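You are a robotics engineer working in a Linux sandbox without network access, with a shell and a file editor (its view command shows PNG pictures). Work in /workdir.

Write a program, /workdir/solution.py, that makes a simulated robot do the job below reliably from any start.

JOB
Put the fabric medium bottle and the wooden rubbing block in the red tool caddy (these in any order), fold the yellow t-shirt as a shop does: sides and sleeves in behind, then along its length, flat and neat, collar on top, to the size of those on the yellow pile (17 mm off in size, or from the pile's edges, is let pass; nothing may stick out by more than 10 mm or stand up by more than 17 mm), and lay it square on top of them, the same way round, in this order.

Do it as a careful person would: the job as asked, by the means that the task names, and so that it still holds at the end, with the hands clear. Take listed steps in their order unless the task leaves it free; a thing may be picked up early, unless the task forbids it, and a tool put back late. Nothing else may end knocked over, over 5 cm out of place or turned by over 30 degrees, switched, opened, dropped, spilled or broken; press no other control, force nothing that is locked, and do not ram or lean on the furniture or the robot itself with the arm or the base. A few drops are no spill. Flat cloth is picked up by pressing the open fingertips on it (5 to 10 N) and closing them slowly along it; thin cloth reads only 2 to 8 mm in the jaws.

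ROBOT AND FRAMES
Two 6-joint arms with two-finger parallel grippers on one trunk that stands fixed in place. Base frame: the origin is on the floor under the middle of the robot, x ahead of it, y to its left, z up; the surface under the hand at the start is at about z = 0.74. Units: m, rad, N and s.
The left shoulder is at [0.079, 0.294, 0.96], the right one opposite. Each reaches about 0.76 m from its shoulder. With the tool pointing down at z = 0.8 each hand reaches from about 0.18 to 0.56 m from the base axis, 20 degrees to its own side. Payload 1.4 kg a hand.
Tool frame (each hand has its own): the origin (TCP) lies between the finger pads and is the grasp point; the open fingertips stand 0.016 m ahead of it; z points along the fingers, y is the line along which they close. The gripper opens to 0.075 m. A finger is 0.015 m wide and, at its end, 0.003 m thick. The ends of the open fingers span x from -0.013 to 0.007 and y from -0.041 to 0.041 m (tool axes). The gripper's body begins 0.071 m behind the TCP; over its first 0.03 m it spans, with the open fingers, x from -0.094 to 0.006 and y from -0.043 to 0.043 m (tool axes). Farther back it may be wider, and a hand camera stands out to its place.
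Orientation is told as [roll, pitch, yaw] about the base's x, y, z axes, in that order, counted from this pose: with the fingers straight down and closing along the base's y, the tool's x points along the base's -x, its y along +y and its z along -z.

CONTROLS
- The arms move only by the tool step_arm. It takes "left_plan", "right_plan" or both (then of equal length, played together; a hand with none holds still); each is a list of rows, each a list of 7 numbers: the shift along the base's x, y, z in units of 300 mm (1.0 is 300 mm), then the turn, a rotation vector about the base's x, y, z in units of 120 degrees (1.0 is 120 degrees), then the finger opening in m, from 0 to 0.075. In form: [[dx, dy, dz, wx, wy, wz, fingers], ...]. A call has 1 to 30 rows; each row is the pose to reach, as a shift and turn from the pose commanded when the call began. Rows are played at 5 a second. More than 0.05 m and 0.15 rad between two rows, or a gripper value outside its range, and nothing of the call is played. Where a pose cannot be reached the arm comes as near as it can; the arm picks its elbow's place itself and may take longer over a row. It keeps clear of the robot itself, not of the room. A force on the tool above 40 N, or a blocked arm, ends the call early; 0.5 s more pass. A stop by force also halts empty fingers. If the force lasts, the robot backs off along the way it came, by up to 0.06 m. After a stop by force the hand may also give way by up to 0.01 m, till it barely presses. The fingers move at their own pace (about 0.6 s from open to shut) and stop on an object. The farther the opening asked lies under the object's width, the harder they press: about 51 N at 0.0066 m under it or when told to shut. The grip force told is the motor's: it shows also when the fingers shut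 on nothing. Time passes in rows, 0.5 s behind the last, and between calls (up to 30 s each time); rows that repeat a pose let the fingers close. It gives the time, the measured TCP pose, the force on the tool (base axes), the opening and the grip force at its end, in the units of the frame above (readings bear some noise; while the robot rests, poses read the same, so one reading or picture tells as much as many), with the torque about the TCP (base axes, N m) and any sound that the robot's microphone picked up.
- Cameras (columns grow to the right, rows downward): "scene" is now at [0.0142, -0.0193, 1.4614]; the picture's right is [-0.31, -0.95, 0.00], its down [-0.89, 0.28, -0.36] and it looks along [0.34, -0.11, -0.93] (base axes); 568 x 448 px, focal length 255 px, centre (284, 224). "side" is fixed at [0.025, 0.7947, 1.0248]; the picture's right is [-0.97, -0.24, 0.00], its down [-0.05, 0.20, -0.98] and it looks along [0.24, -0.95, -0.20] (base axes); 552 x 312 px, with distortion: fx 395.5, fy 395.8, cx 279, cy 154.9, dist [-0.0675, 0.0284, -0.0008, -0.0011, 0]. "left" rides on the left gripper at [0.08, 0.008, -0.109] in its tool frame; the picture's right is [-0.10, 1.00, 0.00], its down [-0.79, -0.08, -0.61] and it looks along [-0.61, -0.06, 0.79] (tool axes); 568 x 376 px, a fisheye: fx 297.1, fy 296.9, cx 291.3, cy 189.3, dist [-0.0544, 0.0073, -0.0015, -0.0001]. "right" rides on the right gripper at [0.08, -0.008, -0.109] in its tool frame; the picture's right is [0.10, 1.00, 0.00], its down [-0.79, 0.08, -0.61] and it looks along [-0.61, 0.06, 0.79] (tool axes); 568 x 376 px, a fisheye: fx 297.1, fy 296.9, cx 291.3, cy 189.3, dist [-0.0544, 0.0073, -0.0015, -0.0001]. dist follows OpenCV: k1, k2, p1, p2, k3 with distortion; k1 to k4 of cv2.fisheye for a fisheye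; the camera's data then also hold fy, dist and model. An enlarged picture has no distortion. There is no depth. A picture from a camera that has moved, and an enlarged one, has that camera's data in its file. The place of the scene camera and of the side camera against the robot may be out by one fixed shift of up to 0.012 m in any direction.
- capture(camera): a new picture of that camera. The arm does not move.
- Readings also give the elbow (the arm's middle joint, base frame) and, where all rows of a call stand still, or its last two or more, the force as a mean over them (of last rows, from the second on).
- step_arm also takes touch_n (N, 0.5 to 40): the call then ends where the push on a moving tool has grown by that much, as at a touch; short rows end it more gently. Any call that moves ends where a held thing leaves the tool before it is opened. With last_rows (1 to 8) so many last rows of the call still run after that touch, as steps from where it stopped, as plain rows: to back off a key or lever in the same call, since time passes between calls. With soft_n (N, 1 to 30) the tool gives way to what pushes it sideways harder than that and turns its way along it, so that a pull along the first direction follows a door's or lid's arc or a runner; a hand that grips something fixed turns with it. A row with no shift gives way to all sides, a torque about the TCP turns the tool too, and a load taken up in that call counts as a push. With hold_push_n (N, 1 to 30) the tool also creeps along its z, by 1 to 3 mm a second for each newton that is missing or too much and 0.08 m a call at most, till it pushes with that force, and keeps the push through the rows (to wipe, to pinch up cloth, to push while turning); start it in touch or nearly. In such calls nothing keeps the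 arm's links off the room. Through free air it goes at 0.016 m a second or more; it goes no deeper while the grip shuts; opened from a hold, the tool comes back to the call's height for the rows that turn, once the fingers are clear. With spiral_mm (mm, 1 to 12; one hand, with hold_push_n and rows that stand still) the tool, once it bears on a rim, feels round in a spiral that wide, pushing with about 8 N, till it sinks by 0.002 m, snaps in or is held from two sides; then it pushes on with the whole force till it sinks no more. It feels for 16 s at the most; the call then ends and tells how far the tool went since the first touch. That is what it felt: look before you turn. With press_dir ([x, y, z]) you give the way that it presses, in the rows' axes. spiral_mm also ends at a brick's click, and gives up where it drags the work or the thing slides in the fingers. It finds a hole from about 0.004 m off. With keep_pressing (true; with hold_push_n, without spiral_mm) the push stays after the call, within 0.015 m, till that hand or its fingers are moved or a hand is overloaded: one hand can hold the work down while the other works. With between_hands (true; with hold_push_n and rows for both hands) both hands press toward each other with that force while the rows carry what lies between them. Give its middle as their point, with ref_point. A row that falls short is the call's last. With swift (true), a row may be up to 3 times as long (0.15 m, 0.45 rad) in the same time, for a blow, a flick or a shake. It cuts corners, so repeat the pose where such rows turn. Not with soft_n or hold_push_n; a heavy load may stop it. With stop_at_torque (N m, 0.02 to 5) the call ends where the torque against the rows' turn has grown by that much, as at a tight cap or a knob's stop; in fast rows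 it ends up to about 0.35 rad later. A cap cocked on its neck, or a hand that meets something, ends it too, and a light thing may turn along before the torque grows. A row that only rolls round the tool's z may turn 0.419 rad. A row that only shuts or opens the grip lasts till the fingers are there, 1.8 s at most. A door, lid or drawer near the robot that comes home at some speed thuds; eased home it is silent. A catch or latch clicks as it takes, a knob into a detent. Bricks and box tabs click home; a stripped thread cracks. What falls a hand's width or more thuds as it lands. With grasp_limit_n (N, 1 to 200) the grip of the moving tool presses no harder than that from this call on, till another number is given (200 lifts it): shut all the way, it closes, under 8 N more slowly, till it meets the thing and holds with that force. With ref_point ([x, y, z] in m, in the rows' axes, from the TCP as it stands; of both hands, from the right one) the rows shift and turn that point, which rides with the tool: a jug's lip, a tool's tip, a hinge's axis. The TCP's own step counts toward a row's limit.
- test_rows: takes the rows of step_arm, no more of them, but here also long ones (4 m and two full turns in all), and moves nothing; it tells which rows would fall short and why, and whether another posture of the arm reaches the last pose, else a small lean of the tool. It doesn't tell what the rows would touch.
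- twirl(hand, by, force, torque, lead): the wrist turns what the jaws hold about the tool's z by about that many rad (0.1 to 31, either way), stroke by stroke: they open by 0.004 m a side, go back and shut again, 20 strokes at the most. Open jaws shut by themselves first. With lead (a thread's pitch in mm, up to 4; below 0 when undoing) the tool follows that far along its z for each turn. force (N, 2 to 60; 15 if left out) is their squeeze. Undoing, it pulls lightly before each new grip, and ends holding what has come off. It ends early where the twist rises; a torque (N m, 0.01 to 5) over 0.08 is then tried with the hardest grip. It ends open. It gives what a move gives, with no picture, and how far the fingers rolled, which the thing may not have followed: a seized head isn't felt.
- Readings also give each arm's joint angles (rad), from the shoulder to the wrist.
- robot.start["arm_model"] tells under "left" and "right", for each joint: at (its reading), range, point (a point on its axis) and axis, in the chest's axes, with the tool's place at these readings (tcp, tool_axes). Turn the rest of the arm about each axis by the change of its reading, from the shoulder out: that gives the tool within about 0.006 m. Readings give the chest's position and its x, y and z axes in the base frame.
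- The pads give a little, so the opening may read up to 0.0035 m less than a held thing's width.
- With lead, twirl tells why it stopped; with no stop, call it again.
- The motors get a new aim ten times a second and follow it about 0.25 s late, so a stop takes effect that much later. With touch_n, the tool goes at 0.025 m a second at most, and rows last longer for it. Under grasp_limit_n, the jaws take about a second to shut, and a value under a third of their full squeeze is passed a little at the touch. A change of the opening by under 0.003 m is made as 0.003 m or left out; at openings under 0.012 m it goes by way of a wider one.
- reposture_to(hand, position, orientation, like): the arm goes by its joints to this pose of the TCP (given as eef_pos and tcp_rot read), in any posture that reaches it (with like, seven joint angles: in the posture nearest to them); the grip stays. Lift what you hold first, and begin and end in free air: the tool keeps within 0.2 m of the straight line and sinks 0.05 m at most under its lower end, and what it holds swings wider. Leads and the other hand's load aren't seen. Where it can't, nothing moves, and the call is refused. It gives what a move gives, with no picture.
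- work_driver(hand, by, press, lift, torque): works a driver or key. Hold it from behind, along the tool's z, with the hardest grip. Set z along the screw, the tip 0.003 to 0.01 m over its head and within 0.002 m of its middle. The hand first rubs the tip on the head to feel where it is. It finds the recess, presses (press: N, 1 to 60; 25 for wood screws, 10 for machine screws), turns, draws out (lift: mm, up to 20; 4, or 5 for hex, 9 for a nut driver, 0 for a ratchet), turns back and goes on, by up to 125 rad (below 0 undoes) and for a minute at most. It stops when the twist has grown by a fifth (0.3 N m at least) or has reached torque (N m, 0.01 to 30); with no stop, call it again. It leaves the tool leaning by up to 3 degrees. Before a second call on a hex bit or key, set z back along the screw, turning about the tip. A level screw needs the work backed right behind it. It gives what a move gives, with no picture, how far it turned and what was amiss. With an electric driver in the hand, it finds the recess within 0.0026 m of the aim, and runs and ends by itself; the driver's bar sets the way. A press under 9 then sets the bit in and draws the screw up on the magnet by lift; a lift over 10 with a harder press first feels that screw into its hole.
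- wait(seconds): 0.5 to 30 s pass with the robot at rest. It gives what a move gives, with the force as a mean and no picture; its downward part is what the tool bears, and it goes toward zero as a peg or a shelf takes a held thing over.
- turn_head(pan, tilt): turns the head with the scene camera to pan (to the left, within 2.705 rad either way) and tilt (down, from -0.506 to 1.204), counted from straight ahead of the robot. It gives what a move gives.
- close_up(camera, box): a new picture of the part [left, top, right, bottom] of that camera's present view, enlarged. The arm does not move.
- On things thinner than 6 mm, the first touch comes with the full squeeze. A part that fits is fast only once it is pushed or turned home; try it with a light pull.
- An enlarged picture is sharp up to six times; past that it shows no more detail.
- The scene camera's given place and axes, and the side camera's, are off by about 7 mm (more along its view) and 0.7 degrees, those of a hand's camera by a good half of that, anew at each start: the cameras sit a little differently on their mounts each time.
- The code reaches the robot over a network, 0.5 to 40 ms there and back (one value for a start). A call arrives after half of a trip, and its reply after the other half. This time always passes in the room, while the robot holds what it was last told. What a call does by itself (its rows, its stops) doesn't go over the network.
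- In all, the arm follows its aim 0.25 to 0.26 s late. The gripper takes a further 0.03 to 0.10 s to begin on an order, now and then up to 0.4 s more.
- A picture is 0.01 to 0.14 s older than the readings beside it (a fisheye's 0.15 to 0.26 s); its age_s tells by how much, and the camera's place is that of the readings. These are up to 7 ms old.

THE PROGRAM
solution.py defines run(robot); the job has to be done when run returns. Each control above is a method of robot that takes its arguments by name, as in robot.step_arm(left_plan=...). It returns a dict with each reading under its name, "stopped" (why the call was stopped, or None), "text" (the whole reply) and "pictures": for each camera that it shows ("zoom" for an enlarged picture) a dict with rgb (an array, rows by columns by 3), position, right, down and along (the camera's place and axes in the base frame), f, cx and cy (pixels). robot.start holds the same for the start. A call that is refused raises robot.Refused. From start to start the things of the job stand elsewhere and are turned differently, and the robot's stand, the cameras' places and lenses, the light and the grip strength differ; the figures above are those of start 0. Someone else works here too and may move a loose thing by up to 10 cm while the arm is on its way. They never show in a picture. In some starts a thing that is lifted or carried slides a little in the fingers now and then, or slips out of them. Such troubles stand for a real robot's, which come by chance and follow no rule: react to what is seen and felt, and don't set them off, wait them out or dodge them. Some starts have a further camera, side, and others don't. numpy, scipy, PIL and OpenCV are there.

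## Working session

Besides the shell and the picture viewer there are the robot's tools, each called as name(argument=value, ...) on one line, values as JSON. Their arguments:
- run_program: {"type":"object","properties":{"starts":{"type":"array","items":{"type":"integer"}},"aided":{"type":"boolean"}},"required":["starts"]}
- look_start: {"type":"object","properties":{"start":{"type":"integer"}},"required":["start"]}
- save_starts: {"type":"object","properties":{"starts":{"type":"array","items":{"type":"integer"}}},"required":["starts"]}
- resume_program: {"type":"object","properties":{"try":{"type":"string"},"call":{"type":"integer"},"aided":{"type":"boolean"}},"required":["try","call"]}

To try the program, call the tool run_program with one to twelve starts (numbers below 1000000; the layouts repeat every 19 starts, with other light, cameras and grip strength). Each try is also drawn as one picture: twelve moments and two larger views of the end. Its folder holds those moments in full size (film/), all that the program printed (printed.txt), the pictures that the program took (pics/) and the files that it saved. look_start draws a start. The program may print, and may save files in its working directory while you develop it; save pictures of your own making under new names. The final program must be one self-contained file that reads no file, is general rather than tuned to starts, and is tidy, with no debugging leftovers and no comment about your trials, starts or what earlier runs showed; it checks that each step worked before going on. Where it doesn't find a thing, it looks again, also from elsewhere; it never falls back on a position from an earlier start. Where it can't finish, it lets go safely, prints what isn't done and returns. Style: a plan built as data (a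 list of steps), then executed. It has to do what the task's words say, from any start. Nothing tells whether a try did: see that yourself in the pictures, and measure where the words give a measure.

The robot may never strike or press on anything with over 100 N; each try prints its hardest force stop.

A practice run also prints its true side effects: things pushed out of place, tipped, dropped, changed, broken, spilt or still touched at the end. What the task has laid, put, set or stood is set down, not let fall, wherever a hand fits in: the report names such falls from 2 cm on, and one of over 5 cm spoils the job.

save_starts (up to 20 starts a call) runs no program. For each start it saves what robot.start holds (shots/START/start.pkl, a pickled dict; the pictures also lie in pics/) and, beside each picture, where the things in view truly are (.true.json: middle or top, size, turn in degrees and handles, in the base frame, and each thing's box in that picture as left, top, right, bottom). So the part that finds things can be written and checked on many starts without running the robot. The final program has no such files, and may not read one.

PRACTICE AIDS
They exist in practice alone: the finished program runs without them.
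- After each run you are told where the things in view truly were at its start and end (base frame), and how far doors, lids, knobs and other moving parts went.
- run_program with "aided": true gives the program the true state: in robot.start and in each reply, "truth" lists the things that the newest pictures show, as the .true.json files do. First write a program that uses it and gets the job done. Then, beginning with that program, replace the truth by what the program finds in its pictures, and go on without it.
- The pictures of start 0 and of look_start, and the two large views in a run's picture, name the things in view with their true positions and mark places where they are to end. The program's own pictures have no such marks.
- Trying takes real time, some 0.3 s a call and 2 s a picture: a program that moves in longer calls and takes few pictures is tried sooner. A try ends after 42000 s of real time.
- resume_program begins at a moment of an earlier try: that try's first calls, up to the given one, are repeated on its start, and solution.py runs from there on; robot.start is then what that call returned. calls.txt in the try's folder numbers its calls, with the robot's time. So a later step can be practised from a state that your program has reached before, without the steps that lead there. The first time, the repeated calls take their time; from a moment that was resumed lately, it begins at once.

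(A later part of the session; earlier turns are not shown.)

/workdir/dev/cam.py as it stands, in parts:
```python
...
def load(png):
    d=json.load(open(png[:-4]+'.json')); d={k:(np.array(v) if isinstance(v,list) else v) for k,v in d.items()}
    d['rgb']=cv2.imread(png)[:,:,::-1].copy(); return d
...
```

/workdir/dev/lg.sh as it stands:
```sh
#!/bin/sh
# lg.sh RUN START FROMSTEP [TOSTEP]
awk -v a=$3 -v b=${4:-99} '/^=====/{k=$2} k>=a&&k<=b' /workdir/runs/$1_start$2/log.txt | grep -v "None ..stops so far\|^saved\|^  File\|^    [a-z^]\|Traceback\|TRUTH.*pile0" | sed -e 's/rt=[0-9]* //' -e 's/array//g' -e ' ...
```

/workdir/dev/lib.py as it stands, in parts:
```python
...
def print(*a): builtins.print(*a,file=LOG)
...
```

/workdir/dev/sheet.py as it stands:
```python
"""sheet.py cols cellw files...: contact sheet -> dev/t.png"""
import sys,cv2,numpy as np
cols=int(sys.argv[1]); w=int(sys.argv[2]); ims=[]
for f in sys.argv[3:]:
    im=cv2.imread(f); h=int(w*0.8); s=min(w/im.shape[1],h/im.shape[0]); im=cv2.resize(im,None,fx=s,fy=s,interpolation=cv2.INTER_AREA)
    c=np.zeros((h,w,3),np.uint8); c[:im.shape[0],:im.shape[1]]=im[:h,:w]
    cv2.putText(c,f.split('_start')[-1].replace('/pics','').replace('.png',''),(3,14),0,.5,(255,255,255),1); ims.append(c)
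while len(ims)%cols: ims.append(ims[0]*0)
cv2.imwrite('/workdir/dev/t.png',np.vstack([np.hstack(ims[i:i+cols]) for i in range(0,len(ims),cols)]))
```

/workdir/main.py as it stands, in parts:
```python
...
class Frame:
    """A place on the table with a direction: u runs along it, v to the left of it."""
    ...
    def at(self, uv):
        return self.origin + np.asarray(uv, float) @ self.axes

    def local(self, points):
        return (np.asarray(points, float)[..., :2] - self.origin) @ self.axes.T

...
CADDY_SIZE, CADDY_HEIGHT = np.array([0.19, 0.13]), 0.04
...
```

```bash
cd /workdir; python3 dev/sheet.py 2 780 runs/017_start10/film/09_118s.png runs/017_start10/pics/000_side.png runs/017_start4/film/07_99s.png runs/017_start10/pics/000_scene.png; grep -n "^#98\|^#97\|^#101\|^#109" runs/017_start10/log.txt | cut -c1-200; grep offsets runs/017_start10/log.txt
```

```text
152:#97 t=114.2 rt=1011 touch_down<push_pile n=11 R p=[ 0.3575 -0.667   0.7654] e=[-2 -3  6] lean=[-97  15  -1] F=[0.6, 0.8, 3.1] w=0.075 g=0.0
153:#98 t=115.4 rt=1015 push_pile<fetch_pile n=20 R p=[ 0.3606 -0.6554  0.7597] e=[0 0 6] lean=[-97  10  -2] F=[5.6, -5.7, -2.5] w=0.075 g=0.1
157:#101 t=117.6 rt=1022 move<park n=16 R p=[ 0.3471 -0.6459  0.829 ] e=[0 0 0] lean=[-97   8  -6] F=[-0.7, 1.0, 1.3] w=0.045 g=0.2
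167:#109 t=121.0 rt=1035 move<push_pile n=3 R p=[ 0.3587 -0.6388  0.8059] e=[0 0 0] lean=[-96   8  -1] F=[5.6, -4.4, 0.3] w=0.075 g=0.1
offsets {'left': array([0.0067, 0.004 , 0.0023]), 'right': array([-0.0067, -0.004 , -0.006 ])}
offsets {'left': array([ 0.0018, -0.0008,  0.0054]), 'right': array([-0.0067, -0.004 , -0.006 ])}
offsets {'left': array([0.004 , 0.0006, 0.0018]), 'right': array([-0.0067, -0.004 , -0.006 ])}
offsets {'left': array([ 0.0131,  0.005 , -0.0027]), 'right': array([-0.0067, -0.004 , -0.006 ])}
offsets {'left': array([ 0.0131,  0.005 , -0.0027]), 'right': array([-0.0075, -0.012 , -0.0062])}
offsets {'left': array([ 0.0131,  0.005 , -0.0027]), 'right': array([-0.0075, -0.012 , -0.0062])}
```

View /workdir/dev/t.png

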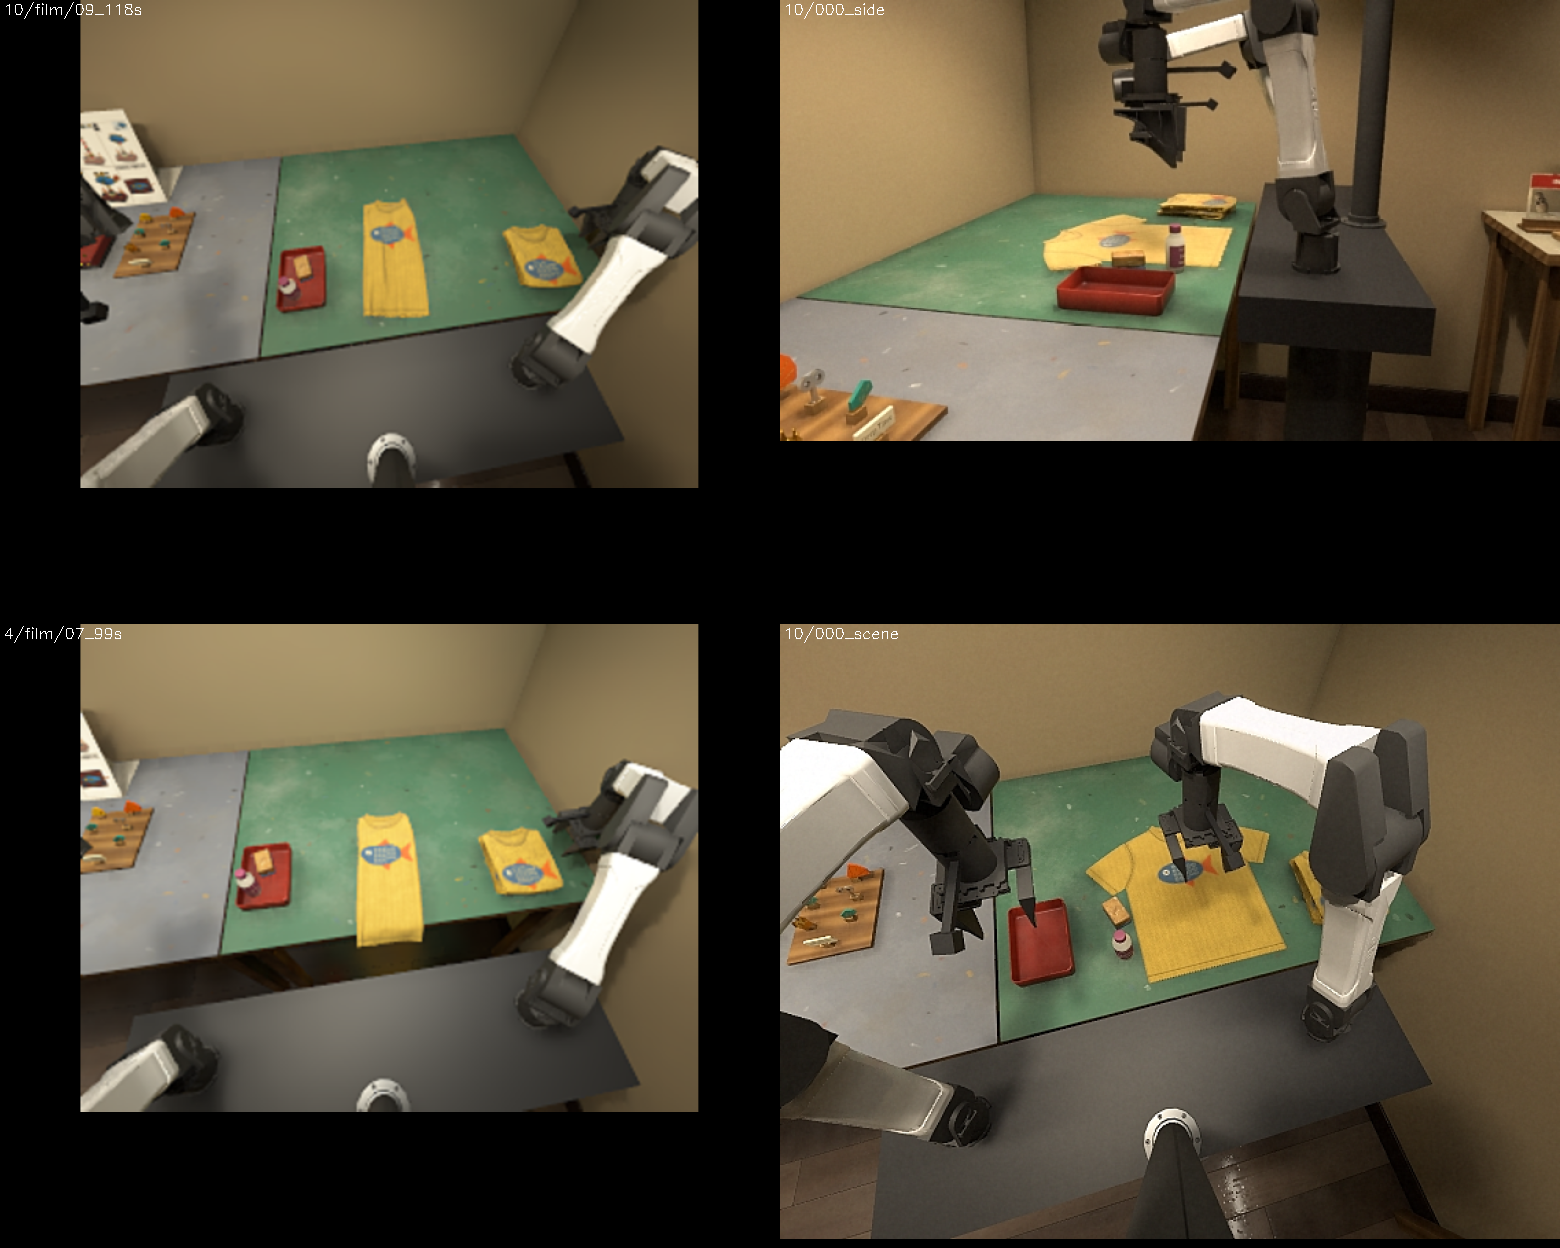

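```bash
cd /workdir; W=150 dev/lg.sh 017 18 5 | cut -c1-150 | grep -v "side_line\|close_up\|capture"; ls runs/017_start18/pics | grep png | tail -22 | tr '\n' ' '
```

```text
===== 5 fold the sides and sleeves in behind
#103 t=109.3 move<carry_cloth n=24 L p=[ 0.2544 -0.0418 1.0486] e=[ 6 -1 -6] lean=[ 4 -14 -24] F=[-3.5, 5.4, -4.7] w=0.0029 g=58.2
#103 t=109.3 move<carry_cloth n=24 R p=[ 0.6268 -0.0735 1.0453] e=[ 0 1 -10] lean=[-4 59 6] F=[-2.2, 1.6, -2.0] w=0.0022 g=58.0
#104 t=114.7 move<carry_cloth n=24 L p=[ 0.2474 -0.0016 0.7523] e=[-5 -2 -3] lean=[ 5 -22 -7] F=[3.9, -3.2, -0.7] w=0.0029 g=57.9
#104 t=114.7 move<carry_cloth n=24 R p=[ 0.6254 -0.0358 0.7537] e=[-5 -4 -1] lean=[-9 42 4] F=[-2.6, -1.2, 6.4] w=0.0022 g=57.6
#105 t=115.4 settle<fold_sides n=1 R p=[ 0.6285 -0.0326 0.754 ] e=[-3 -3 -1] lean=[-9 43 5] F=[-12.2, -7.0, 7.1] w=0.0022 g=57.9
#106 t=116.6 let_go<fold_sides n=1 L p=[0.2483 0.0089 0.7504] e=[-5 0 -5] lean=[ 6 -22 -5] F=[4.6, -4.8, -3.3] w=0.0238 g=0.0
#106 t=116.6 let_go<fold_sides n=1 R p=[ 0.636 -0.0207 0.7561] e=[4 1 1] lean=[-9 44 6] F=[-10.3, -7.7, 3.6] w=0.0242 g=0.1
#108 t=121.0 move<let_go n=18 L p=[0.3722 0.4198 1.1128] e=[-8 0 -7] lean=[16 58 0] F=[-2.5, -1.4, -4.6] w=0.0449 g=0.0
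#108 t=121.0 move<let_go n=18 R p=[ 0.4234 -0.4219 1.2816] e=[ 3 -2 2] lean=[-17 82 1] F=[-0.2, -0.4, -1.3] w=0.0451 g=0.0
offsets {'left': ([0.0065, 0.005 , 0.0023]), 'right': ([-0.0067, -0.0128, -0.0022])}
TRUTH (last seen) yellow t-shirt {'centre': [0.474, -0.08, 0.748], 'corners': [[0.238, -0.149, 0.742], [0.676, -0.164, 0.742], [0.662, -0.011, 0.749],
TRUTH (last seen) pile {'centre': [0.404, -0.485, 0.771], 'yaw': -91.0, 'tilt': 0}
===== 6 draw the pile within reach of both hands
 > measure_strip (Frame(origin=([ 0.676 , -0.1017]), angle=np.float64(-4.274796207507757)), np.float64(0.17625294346936982))
 > register (([ 0.018 , 0.0135, -0. , 0. , -0. , -0.0413]), 658)
 > see_pile Frame(origin=([ 0.4028, -0.486 ]), angle=np.float64(-1.8576980570037311))
#112 t=124.3 move<push_pile n=12 R p=[ 0.4129 -0.5748 0.8275] e=[ 2 -2 0] lean=[-92 36 -1] F=[-7.1, 1.5, 0.2] w=0.0749 g=0.0
 > register (([ 0.0099, 0.0083, 0.0021, 0.045 , -0.0434, -0.0307]), 336)
#115 t=125.7 move<push_pile n=4 R p=[ 0.4106 -0.6015 0.8025] e=[0 1 1] lean=[-94 36 -1] F=[-1.7, 1.7, 2.8] w=0.0749 g=0.0
#116 t=126.7 push_pile<fetch_pile n=2 R p=[ 0.4106 -0.6033 0.7744] e=[ 0 -1 0] lean=[-93 36 -1] F=[0.1, -0.1, 3.3] w=0.0749 g=0.0
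#117 t=129.4 touch_down<push_pile n=11 R p=[ 0.4124 -0.6046 0.7696] e=[ 2 -2 6] lean=[-93 36 0] F=[-0.9, 1.2, 4.7] w=0.0749 g=0.0
#118 t=133.3 push_pile<fetch_pile n=16 R p=[ 0.3879 -0.4009 0.7609] e=[ 6 -7 6] lean=[-91 2 0] F=[1.4, -4.7, 2.9] w=0.0749 g=0.2
#119 t=134.0 push_pile<fetch_pile n=1 R p=[ 0.3865 -0.4167 0.7702] e=[ 5 -3 3] lean=[-92 2 -1] F=[0.2, 0.7, -2.9] w=0.0749 g=0.0
#121 t=137.9 move<park n=16 R p=[ 0.4211 -0.425 1.2796] e=[ 1 -5 0] lean=[-17 80 1] F=[-1.0, 0.9, -3.2] w=0.0451 g=0.1
 > register (([ 0.006 , 0.0089, -0. , 0. , 0. , -0.027 ]), 394)
 > see_pile Frame(origin=([ 0.3834, -0.2968]), angle=np.float64(-5.0884787045298046))
offsets {'left': ([0.0065, 0.005 , 0.0023]), 'right': ([ 0.0031, -0.0045, -0.0001])}
TRUTH (last seen) yellow t-shirt {'centre': [0.474, -0.08, 0.748], 'corners': [[0.238, -0.149, 0.742], [0.676, -0.164, 0.742], [0.662, -0.011, 0.749],
TRUTH (last seen) pile {'centre': [0.385, -0.295, 0.771], 'yaw': -94.0, 'tilt': 0}
===== 7 fold the shirt along its length and lay it on the pile
 > measure_strip (Frame(origin=([ 0.6757, -0.1015]), angle=np.float64(-4.241856294377895)), np.float64(0.1761347812544688))
#125 t=142.3 move<fold_onto_pile n=17 L p=[ 0.3043 -0.218 0.8374] e=[-1 2 -3] lean=[-83 32 -5] F=[-6.0, 9.6, -0.8] w=0.0449 g=0.2
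#125 t=142.3 move<fold_onto_pile n=17 R p=[ 0.2935 -0.3553 0.8489] e=[1 4 9] lean=[73 27 1] F=[0.0, -0.4, 1.7] w=0.0451 g=0.0
 > register (([ 0.0127, -0.0074, -0.004 , 0.0103, 0.0117, 0.0008]), 50)
 > register (([ 0. , 0.0062, -0.0029, 0.0187, 0.0337, -0.0148]), 266)
#129 t=144.3 move<pinch n=6 L p=[ 0.4521 -0.0168 0.8014] e=[ 3 -2 -2] lean=[-82 32 -4] F=[-6.3, 3.1, 1.2] w=0.0449 g=0.0
#129 t=144.3 move<pinch n=6 R p=[ 0.4427 -0.1514 0.8108] e=[4 3 8] lean=[76 27 -1] F=[-3.9, -1.0, 0.3] w=0.0451 g=0.1
 > register (([-0.0132, -0.0118, -0.0055, 0.0258, 0.0222, 0.0408]), 856)
 > register (([-0.0067, 0.0052, -0.0041, -0.0301, 0.041 , -0.0838]), 960)
#132 t=145.4 pinch<fold_onto_pile n=2 L p=[ 0.4434 -0.0179 0.7657] e=[-6 -3 -2] lean=[-84 25 -1] F=[-6.8, 5.7, -0.1] w=0.0449 g=0.0
#132 t=145.4 pinch<fold_onto_pile n=2 R p=[ 0.4394 -0.154 0.7749] e=[0 0 7] lean=[74 26 0] F=[0.3, 0.9, 2.5] w=0.0451 g=0.1
#133 t=146.2 settle<pinch n=1 L p=[ 0.4509 -0.015 0.7664] e=[-3 -3 -2] lean=[-84 25 0] F=[-7.5, 3.8, 1.6] w=0.0449 g=0.1
#134 t=148.9 touch_down<pinch n=11 L p=[ 0.4485 -0.014 0.7472] e=[-5 -2 6] lean=[-84 24 0] F=[1.6, -0.7, 10.8] w=0.0449 g=0.2
#134 t=148.9 touch_down<pinch n=11 R p=[ 0.4412 -0.1539 0.7472] e=[2 0 6] lean=[74 26 0] F=[0.0, -0.3, 2.1] w=0.0451 g=0.0
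#135 t=154.4 grip<pinch n=1 L p=[ 0.4471 -0.0171 0.748 ] e=[-7 -5 6] lean=[-84 25 -1] F=[-4.2, 2.6, 7.6] w=0.0055 g=12.2
#135 t=154.4 grip<pinch n=1 R p=[ 0.4412 -0.154 0.7368] e=[2 0 6] lean=[74 26 0] F=[-0.2, -0.4, 8.5] w=0.0 g=44.5
#136 t=155.7 pinch<fold_onto_pile n=1 R p=[ 0.4422 -0.1535 0.7424] e=[3 1 2] lean=[74 26 0] F=[-0.8, -0.6, -0.5] w=0.0454 g=0.1
#138 t=156.6 move<pinch n=2 R p=[ 0.4472 -0.154 0.8036] e=[8 0 1] lean=[74 27 -1] F=[1.0, 0.8, -3.3] w=0.0504 g=0.1
 > register (([ 0.0079, -0.0048, 0.0057, -0.0522, 0.0365, -0.0624]), 576)
#140 t=157.9 pinch<fold_onto_pile n=3 R p=[ 0.4385 -0.1552 0.7718] e=[-1 -1 4] lean=[75 26 0] F=[0.7, -0.4, 2.4] w=0.0504 g=0.2
#141 t=160.6 touch_down<pinch n=11 R p=[ 0.4418 -0.1537 0.7472] e=[3 1 6] lean=[75 27 0] F=[-0.2, -0.8, 2.6] w=0.0504 g=0.0
#142 t=166.1 grip<pinch n=1 R p=[ 0.4432 -0.1532 0.7402] e=[4 1 6] lean=[75 27 0] F=[-1.0, -2.0, 8.5] w=0.0 g=1.0
#143 t=167.4 pinch<fold_onto_pile n=1 R p=[ 0.4432 -0.1529 0.7449] e=[4 1 1] lean=[75 27 0] F=[5.1, 0.8, -0.4] w=0.0504 g=0.2
#145 t=168.3 move<pinch n=2 R p=[ 0.4474 -0.1519 0.8049] e=[8 2 2] lean=[75 27 -1] F=[0.0, 0.4, -4.1] w=0.0545 g=0.1
 > register (([-0.0023, 0.0041, 0.0048, -0.0377, 0.0618, -0.079 ]), 778)
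#147 t=169.6 pinch<fold_onto_pile n=3 R p=[ 0.4378 -0.1543 0.7722] e=[-1 0 4] lean=[74 26 1] F=[-0.9, 0.7, 3.0] w=0.0545 g=0.1
#148 t=172.3 touch_down<pinch n=11 R p=[ 0.4395 -0.1544 0.7472] e=[0 0 6] lean=[74 26 0] F=[-4.6, -0.1, 2.4] w=0.0545 g=0.2
#149 t=174.0 grip<pinch n=1 R p=[ 0.4415 -0.1533 0.7431] e=[2 1 6] lean=[74 27 0] F=[-6.3, -0.1, 9.6] w=0.0 g=37.1
#150 t=175.2 pinch<fold_onto_pile n=1 R p=[ 0.4419 -0.153 0.748 ] e=[3 1 1] lean=[74 27 0] F=[5.4, 0.8, -0.5] w=0.0552 g=0.0
#152 t=176.2 move<pinch n=2 R p=[ 0.4469 -0.1529 0.8017] e=[ 8 1 -1] lean=[74 27 -1] F=[0.3, 0.6, -2.7] w=0.0602 g=0.0
 > register (([-0.0094, -0.0003, 0.0061, -0.0593, 0.0655, -0.0996]), 474)
#154 t=177.4 pinch<fold_onto_pile n=3 R p=[ 0.4374 -0.1553 0.7704] e=[-2 -1 2] lean=[74 26 1] F=[-6.7, -0.6, 2.0] w=0.0602 g=0.0
#155 t=180.2 touch_down<pinch n=11 R p=[ 0.4418 -0.1541 0.7472] e=[3 0 6] lean=[74 27 0] F=[-3.3, -0.2, 7.5] w=0.0602 g=0.1
#156 t=182.5 grip<pinch n=1 R p=[ 0.4398 -0.1506 0.7478] e=[1 4 6] lean=[74 28 1] F=[-3.0, -1.1, 7.8] w=0.0038 g=58.1
#158 t=185.3 move<carry_cloth n=11 L p=[ 0.4609 -0.0089 1.0108] e=[ 0 -4 0] lean=[-84 31 6] F=[4.5, -2.6, 0.7] w=0.0053 g=11.2
#158 t=185.3 move<carry_cloth n=11 R p=[ 0.4577 -0.1477 1.0099] e=[7 1 4] lean=[75 27 -1] F=[-6.5, -2.9, -3.6] w=0.0036 g=58.0
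#160 t=190.5 move<carry_cloth n=17 L p=[ 0.5155 -0.2379 1.0047] e=[-7 1 0] lean=[-79 66 26] F=[-8.6, 10.7, -2.6] w=0.005 g=9.3
#160 t=190.5 move<carry_cloth n=17 R p=[ 0.5074 -0.3788 1.0043] e=[-3 -1 -1] lean=[ 73 26 -11] F=[-4.8, 2.7, -3.7] w=0.0036 g=58.3
#161 t=194.5 move<carry_cloth n=17 L p=[ 0.2849 -0.2147 0.8 ] e=[-3 3 -2] lean=[-85 31 0] F=[5.3, -8.5, -0.9] w=0.0048 g=8.3
#161 t=194.5 move<carry_cloth n=17 R p=[ 0.28 -0.357 0.8043] e=[2 0 2] lean=[73 26 0] F=[4.2, -1.0, -1.7] w=0.0036 g=58.4
#162 t=195.7 let_go<fold_onto_pile n=1 L p=[ 0.2767 -0.2143 0.7987] e=[-3 3 -3] lean=[-85 32 0] F=[4.7, -9.5, -1.2] w=0.024 g=0.2
#162 t=195.7 let_go<fold_onto_pile n=1 R p=[ 0.2725 -0.3564 0.8037] e=[3 0 2] lean=[73 26 0] F=[4.4, -1.2, -2.0] w=0.0238 g=0.3
#164 t=200.2 move<let_go n=19 L p=[0.3737 0.4182 1.1164] e=[-6 -2 -4] lean=[16 58 0] F=[-1.7, -1.6, -4.1] w=0.0449 g=0.0
#164 t=200.2 move<let_go n=19 R p=[ 0.4223 -0.4202 1.2762] e=[ 2 0 -4] lean=[-15 80 0] F=[-1.6, -0.2, -4.7] w=0.0446 g=0.0
offsets {'left': ([0.0065, 0.005 , 0.0023]), 'right': ([ 0.0031, 0.0017, -0.003 ])}
TRUTH (last seen) yellow t-shirt {'centre': [0.377, -0.298, 0.792], 'corners': [[0.276, -0.204, 0.793], [0.269, -0.384, 0.788], [0.523, -0.346, 0.767]
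TRUTH (last seen) pile {'centre': [0.368, -0.29, 0.771], 'yaw': -88.0, 'tilt': 0}
===== 8 slide the pile back to its place
#167 t=204.3 move<push_pile n=17 R p=[ 0.3811 -0.1495 0.8293] e=[-2 1 2] lean=[ 83 -10 0] F=[-5.9, -3.4, 0.1] w=0.0746 g=0.1
#169 t=205.5 move<push_pile n=3 R p=[ 0.3805 -0.1818 0.8022] e=[-3 -1 0] lean=[ 84 -11 0] F=[5.3, 3.5, -2.9] w=0.0746 g=0.1
#170 t=206.4 push_pile<return_pile n=2 R p=[ 0.3823 -0.1814 0.7785] e=[-1 -1 4] lean=[ 84 -11 -1] F=[-1.6, -0.8, 2.6] w=0.0746 g=0.1
#171 t=209.1 touch_down<push_pile n=11 R p=[ 0.3837 -0.1807 0.7677] e=[1 0 6] lean=[ 84 -11 -1] F=[-1.7, 0.4, 3.0] w=0.0746 g=0.0
#172 t=212.6 push_pile<return_pile n=15 R p=[ 0.4039 -0.395 0.778 ] e=[ 9 -1 6] lean=[ 87 -11 -3] F=[-3.6, 4.8, 7.9] w=0.0746 g=0.1
#173 t=213.4 push_pile<return_pile n=1 R p=[ 0.402 -0.3778 0.7849] e=[ 7 -4 1] lean=[ 88 -11 -2] F=[0.9, -0.1, -3.8] w=0.0746 g=0.6
#175 t=218.0 move<park n=20 R p=[ 0.4233 -0.4172 1.2773] e=[ 3 3 -3] lean=[-14 80 0] F=[2.5, -1.9, 4.6] w=0.0446 g=0.1
offsets {'left': ([0.0065, 0.005 , 0.0023]), 'right': ([ 0.0031, 0.0017, -0.003 ])}
TRUTH (last seen) yellow t-shirt {'centre': [0.376, -0.483, 0.792], 'corners': [[0.247, -0.539, 0.792], [0.493, -0.559, 0.766], [0.502, -0.393, 0.774]
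TRUTH (last seen) pile {'centre': [0.369, -0.44, 0.773], 'yaw': -91.0, 'tilt': 5}
TRUTH end yellow t-shirt {'centre': [0.376, -0.483, 0.792], 'corners': [[0.247, -0.539, 0.792], [0.493, -0.559, 0.766], [0.502, -0.393, 0.774], [0.306
TRUTH end pile {'centre': [0.369, -0.44, 0.773], 'yaw': -91.0, 'tilt': 5}
071_zoom.png 072_zoom.png 076_left.png 084_zoom.png 090_right.png 101_right.png 112_right.png 126_zoom.png 127_zoom.png 131_right.png 141_zoom.png 142_zoom.png 146_left.png 147_right.png 150_left.png 151_right.png 160_right.png 168_right.png 176_right.png 190_zoom.png 203_zoom.png 204_zoom.png 
```

```bash
cd /workdir; nproc; P=runs/017_start18/pics; python3 dev/sheet.py 3 520 $P/142_zoom.png $P/146_left.png $P/147_right.png $P/150_left.png $P/190_zoom.png $P/204_zoom.png; grep -o "^#[0-9]* t=[0-9.]* rt=[0-9]*\|^=====.*" runs/017_start4/log.txt | grep -A1 "=====" | grep -v "^--"; grep "^=====\|^#" runs/017_start4/log.txt | tail -1 | cut -c1-60
```

```text
2
===== 0 look over the table
#2 t=3.5 rt=8
===== 1 put the bottle in the caddy
#16 t=14.4 rt=43
===== 2 put the block in the caddy
#37 t=36.1 rt=112
===== 3 take the shirt by the hem
#58 t=57.7 rt=192
===== 4 take the shirt by the shoulder
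#68 t=70.3 rt=509
===== 5 fold the sides and sleeves in behind
#74 t=82.3 rt=770
===== 6 draw the pile within reach of both hands
#83 t=97.7 rt=949
===== 7 fold the shirt along its length and lay it on the pile
#96 t=114.8 rt=991
===== 8 slide the pile back to its place
#117 t=148.2 rt=1448
#138 t=None rt=1749 look close_up {'camera': 'scene', 'box':
```

View /workdir/dev/t.png

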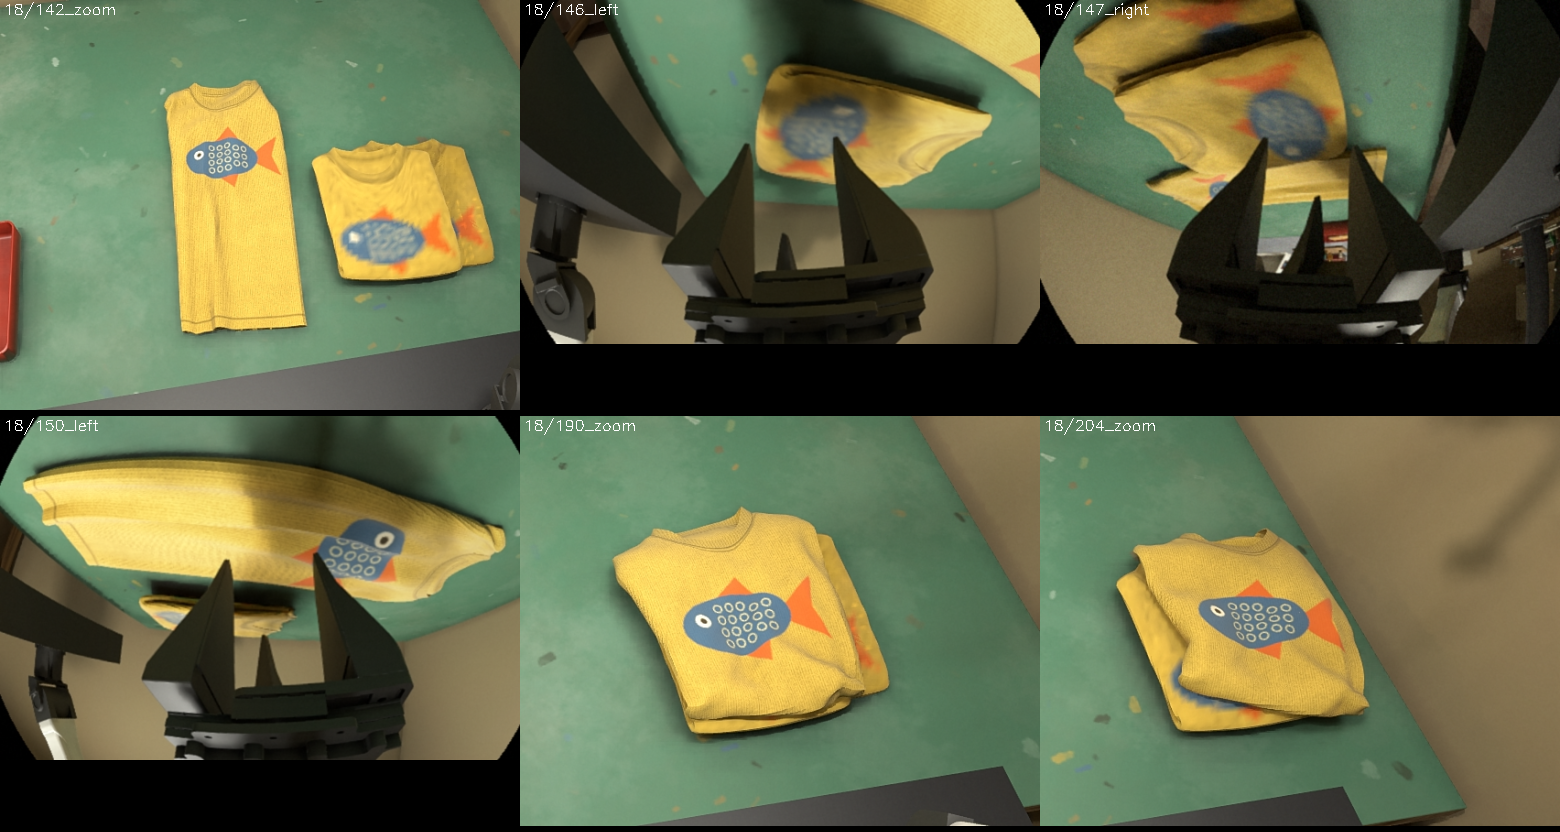

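```bash
cd /workdir; cat dev/an11.py | head -20; cat dev/dry.py; cat > dev/an20.py <<'E'
import sys,json,glob; sys.path.insert(0,'/workdir'); from main import *
for s in range(19):
    T={}
    for f in glob.glob(f'shots/{s}/pics/*.true.json'):
        d=json.load(open(f)); d=d if isinstance(d,list) else d.get('things',d)
        for t in d: T[t['name']]=t
    b=T.get('wooden rubbing block'); c=T.get('red tool caddy'); o=T.get('fabric medium bottle')
    if not(b and c and o): print(s,list(T)); continue
    B=Frame(np.array(b['centre'][:2]),b['yaw']+90); C=Frame(np.array(c['centre'][:2]),0)
    def gap(p): return np.linalg.norm(np.maximum(abs(C.local(p))-CADDY_SIZE/2,0))
    print(s,'block',b['centre'][:2],round(B.angle),'gap side-caddy',[round(gap(B.at((u,.021))),3) for u in(-.02,0,.02)],'bottle-caddy',round(gap(np.array(o['centre'][:2]))-.02,3),'bottle-block',np.round(B.local(np.array(o['centre'][:2])),3))
E
python3 dev/an20.py
```

```text
import sys,time,json,glob; sys.path.insert(0,'/workdir/dev')
from cam import load
exec(''.join(open(f).read() for f in sorted(glob.glob('/workdir/src/[abc]_*.py'))))
np.set_printoptions(precision=4,suppress=True,linewidth=170)
def truth(s):
    T={}
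    for f in sorted(glob.glob(f'/workdir/shots/{s%19}/pics/*.true.json')):
        d=json.load(open(f))
        for t in (d if isinstance(d,list) else d.get('things',d)):
            n=t['name']
            if 'folded' in n: n='pile' if t['centre'][2]>0.76 else 'pile0'
            T[n]=t
    return T
PT={0:(.338,-.506,-80),4:(.444,-.469,-92),6:(.395,-.537,-95),3:(.321,-.572,-76),5:(.379,-.571,-94)}
if __name__=='__main__':
  for s in range(10):
    L=lambda n:View(load(f'/workdir/runs/005_start{s}/pics/{n}.png'))
    T=truth(s); o=np.array([T['yellow t-shirt']['own_corners'][0][0],T['yellow t-shirt']['centre'][1]])
    t0=time.time(); g=guess_shirt(L('003_scene')); t1=time.time()
    v=L('004_zoom'); f,err=fit_shirt(v,g,tilt=0.02); t2=time.time()
"""kinematic dry run of the cloth steps with vision stubbed"""
import sys,pickle,time; sys.path[:0]=['/workdir/dev','/workdir']
import numpy as np, main as M
from main import *
np.set_printoptions(precision=3,suppress=True,linewidth=190)
LAY={0:(.193,-.14,.338,-.506,10),2:(.293,-.29,.425,-.682,3),3:(.193,-.19,.321,-.572,14),4:(.343,-.14,.444,-.469,-2),7:(.293,-.19,.44,-.583,-4),
 9:(.343,-.19,.50,-.606,2),10:(.243,-.19,.368,-.542,-5),17:(.193,-.24,.324,-.644,5),18:(.193,-.09,.404,-.485,-1),8:(.293,-.24,.407,-.636,6),99:(.293,-.29,.47,-.70,-12)}
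V='-v' in sys.argv
class Mock:
    class Refused(Exception): pass
    def __init__(s):
        s.start=pickle.load(open('/workdir/shots/0/start.pkl','rb')); s.st=dict(s.start,stopped=None,text=''); s.t=0; s.reset()
    def reset(s): s.stat=dict(slackL=9,slackR=9,gap=9,room=9); s.jump=0
    def pose(s,h):
        turn=Rotation.from_euler('xyz',s.st[h+'_tcp_rot']).as_matrix()@FINGERS_DOWN
        return np.array(s.st[h+'_eef_pos'])+turn@TCP_TO_TIP,turn
    def test_rows(s,**k): return {'text':'every row is in reach'}
    def step_arm(s,**kw):
        hs=[h for h in HANDS if h+'_plan' in kw]; base={h:(np.array(s.st[h+'_eef_pos']),Rotation.from_euler('xyz',s.st[h+'_tcp_rot'])) for h in hs}
        n=len(kw[hs[0]+'_plan'])
        for i in range(n):
            for h in hs:
                r=kw[h+'_plan'][i]; p=base[h][0]+np.array(r[:3])*.3; R=Rotation.from_rotvec(np.array(r[3:6])*np.radians(120))*base[h][1]
                if 'hold_push_n' not in kw: assert np.linalg.norm(p-s.st[h+'_eef_pos'])<.05,(h,i,np.linalg.norm(p-s.st[h+'_eef_pos']))
                s.st[h+'_eef_pos']=p; s.st[h+'_tcp_rot']=R.as_euler('xyz'); s.st[h+'_width']=max(r[6],.003)
                if 'hold_push_n' in kw: s.st[h+'_eef_pos']=p+(.7455-s.pose(h)[0][2])*UP
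            sh={h:arm_shape(h,s.pose(h)[0],s.pose(h)[1][None]) for h in HANDS}
            gap=(np.linalg.norm(sh['left'][0][0][:,None]-sh['right'][0][0],axis=2)-ARM_ROOM-ARM_ROOM[:,None]).min()
            room=min((np.linalg.norm((q:=sh[h][0][0][-len(HAND_PARTS):])-np.clip(q,lo,hi),axis=1)-PART_ROOM).min() for h in HANDS for nm,(lo,hi) in job.arms.obstacles.items() if nm!='pile')
            for k,v in dict(slackL=sh['left'][1][0],slackR=sh['right'][1][0],gap=gap,room=room).items(): s.stat[k]=min(s.stat[k],round(float(v),3))
            if V and (i%3==2 or i==n-1 or min(sh[h][1][0] for h in hs)<.005):
                job.arms.reading=s.st; print('   ',*[f"{h[0]} {job.arms.measured(h).tip} {job.arms.measured(h).lean.round()}" for h in hs],round(gap,3),[round(float(sh[h][1][0]),3) for h in hs])
        if 'hold_push_n' in kw:
            for h in hs: s.st[h+'_eef_pos']=s.st[h+'_eef_pos']-.006*UP*0
        s.t+=n*.2+.5; return dict(s.st)
for k in [int(a) for a in sys.argv[1:] if a[0]!='-'] or LAY:
    x0,yc,px,py,pa=LAY[k]; m=Mock(); job=Job(m); job.arms.park(rise=0)
    job.shirt=Frame(np.array([x0,yc]),0.); job.table_edge=x0-.045; job.pile_home=Frame(np.array([px,py]),pa); job.set_pile(job.pile_home,PILE_Z)
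    job.arms.obstacles['wall']=((-1,-2,0),(2,yc-.562,2)); job.avoid('caddy',np.array([x0+.155,yc+.385])+CORNERS*CADDY_SIZE,.78)
    job.avoid('bottle',np.array([x0+.105,yc+.403])+CORNERS*.024,.844)
    job.sight=lambda *a:None
    M.locate_shirt=lambda job,g,o:(g,None); M.measure_strip=lambda job:(job.shirt.shifted((.45,0)),.184,None); M.see_pile=lambda job,near:job.pile
    M.see_print=lambda job,near,z:(job.pile,None)
    print('==',k,LAY[k])
    for name,action,*a in PLAN[3:]:
        m.reset(); t0=m.t; c0=time.process_time()
        if V: print(name)
        try: action(job,*a)
        except Trouble as e: print('  TROUBLE',name,e); break
        print(f'  {action.__name__:15s} t={m.t-t0:.0f} cpu={time.process_time()-c0:.1f}',m.stat,*([job.pile] if 'pile' in action.__name__ else [job.arms.aim[h].tip for h in HANDS]+[job.arms.aim[h].lean.round() for h in HANDS] if 'take' in action.__name__ else []))
0 block [0.313, 0.108] 16 gap side-caddy [np.float64(0.057), np.float64(0.052), np.float64(0.046)] bottle-caddy 0.058 bottle-block [-0.096  0.034]
1 block [0.437, 0.059] 44 gap side-caddy [np.float64(0.07), np.float64(0.056), np.float64(0.042)] bottle-caddy 0.085 bottle-block [-0.142  0.098]
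2 block [0.458, -0.025] -22 gap side-caddy [np.float64(0.028), np.float64(0.036), np.float64(0.043)] bottle-caddy 0.071 bottle-block [-0.139 -0.077]
3 block [0.294, 0.024] -25 gap side-caddy [np.float64(0.079), np.float64(0.087), np.float64(0.095)] bottle-caddy 0.083 bottle-block [-0.096 -0.023]
4 block [0.563, 0.14] 7 gap side-caddy [np.float64(0.022), np.float64(0.019), np.float64(0.017)] bottle-caddy 0.051 bottle-block [-0.124 -0.016]
5 block [0.387, 0.066] 41 gap side-caddy [np.float64(0.061), np.float64(0.048), np.float64(0.035)] bottle-caddy 0.087 bottle-block [-0.137  0.063]
6 block [0.465, 0.129] 31 gap side-caddy [np.float64(0.043), np.float64(0.033), np.float64(0.023)] bottle-caddy 0.031 bottle-block [-0.12   0.072]
7 block [0.487, 0.021] 38 gap side-caddy [np.float64(0.105), np.float64(0.092), np.float64(0.08)] bottle-caddy 0.035 bottle-block [-0.038  0.098]
8 block [0.529, 0.032] 1 gap side-caddy [np.float64(0.027), np.float64(0.027), np.float64(0.027)] bottle-caddy 0.022 bottle-block [-0.153  0.009]
9 block [0.526, 0.044] -5 gap side-caddy [np.float64(0.063), np.float64(0.065), np.float64(0.067)] bottle-caddy 0.064 bottle-block [-0.088 -0.006]
10 block [0.43, 0.013] 19 gap side-caddy [np.float64(0.104), np.float64(0.097), np.float64(0.091)] bottle-caddy 0.096 bottle-block [-0.096  0.034]
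11 block [0.406, 0.013] 27 gap side-caddy [np.float64(0.057), np.float64(0.048), np.float64(0.039)] bottle-caddy 0.081 bottle-block [-0.149  0.057]
12 block [0.365, -0.035] 11 gap side-caddy [np.float64(0.098), np.float64(0.094), np.float64(0.091)] bottle-caddy 0.057 bottle-block [-0.108  0.06 ]
13 block [0.545, 0.115] 21 gap side-caddy [np.float64(0.053), np.float64(0.045), np.float64(0.038)] bottle-caddy 0.044 bottle-block [-0.156  0.068]
14 block [0.527, -0.011] -4 gap side-caddy [np.float64(0.019), np.float64(0.02), np.float64(0.022)] bottle-caddy 0.048 bottle-block [-0.161 -0.038]
15 block [0.374, -0.037] -8 gap side-caddy [np.float64(0.093), np.float64(0.096), np.float64(0.099)] bottle-caddy 0.032 bottle-block [-0.035  0.061]
16 block [0.419, 0.131] 3 gap side-caddy [np.float64(0.029), np.float64(0.028), np.float64(0.027)] bottle-caddy 0.071 bottle-block [-0.091 -0.034]
17 block [0.443, 0.043] 0 gap side-caddy [np.float64(0.016), np.float64(0.016), np.float64(0.026)] bottle-caddy 0.066 bottle-block [-0.196 -0.049]
18 block [0.315, 0.126] -4 gap side-caddy [np.float64(0.082), np.float64(0.083), np.float64(0.084)] bottle-caddy 0.023 bottle-block [-0.048  0.058]
```

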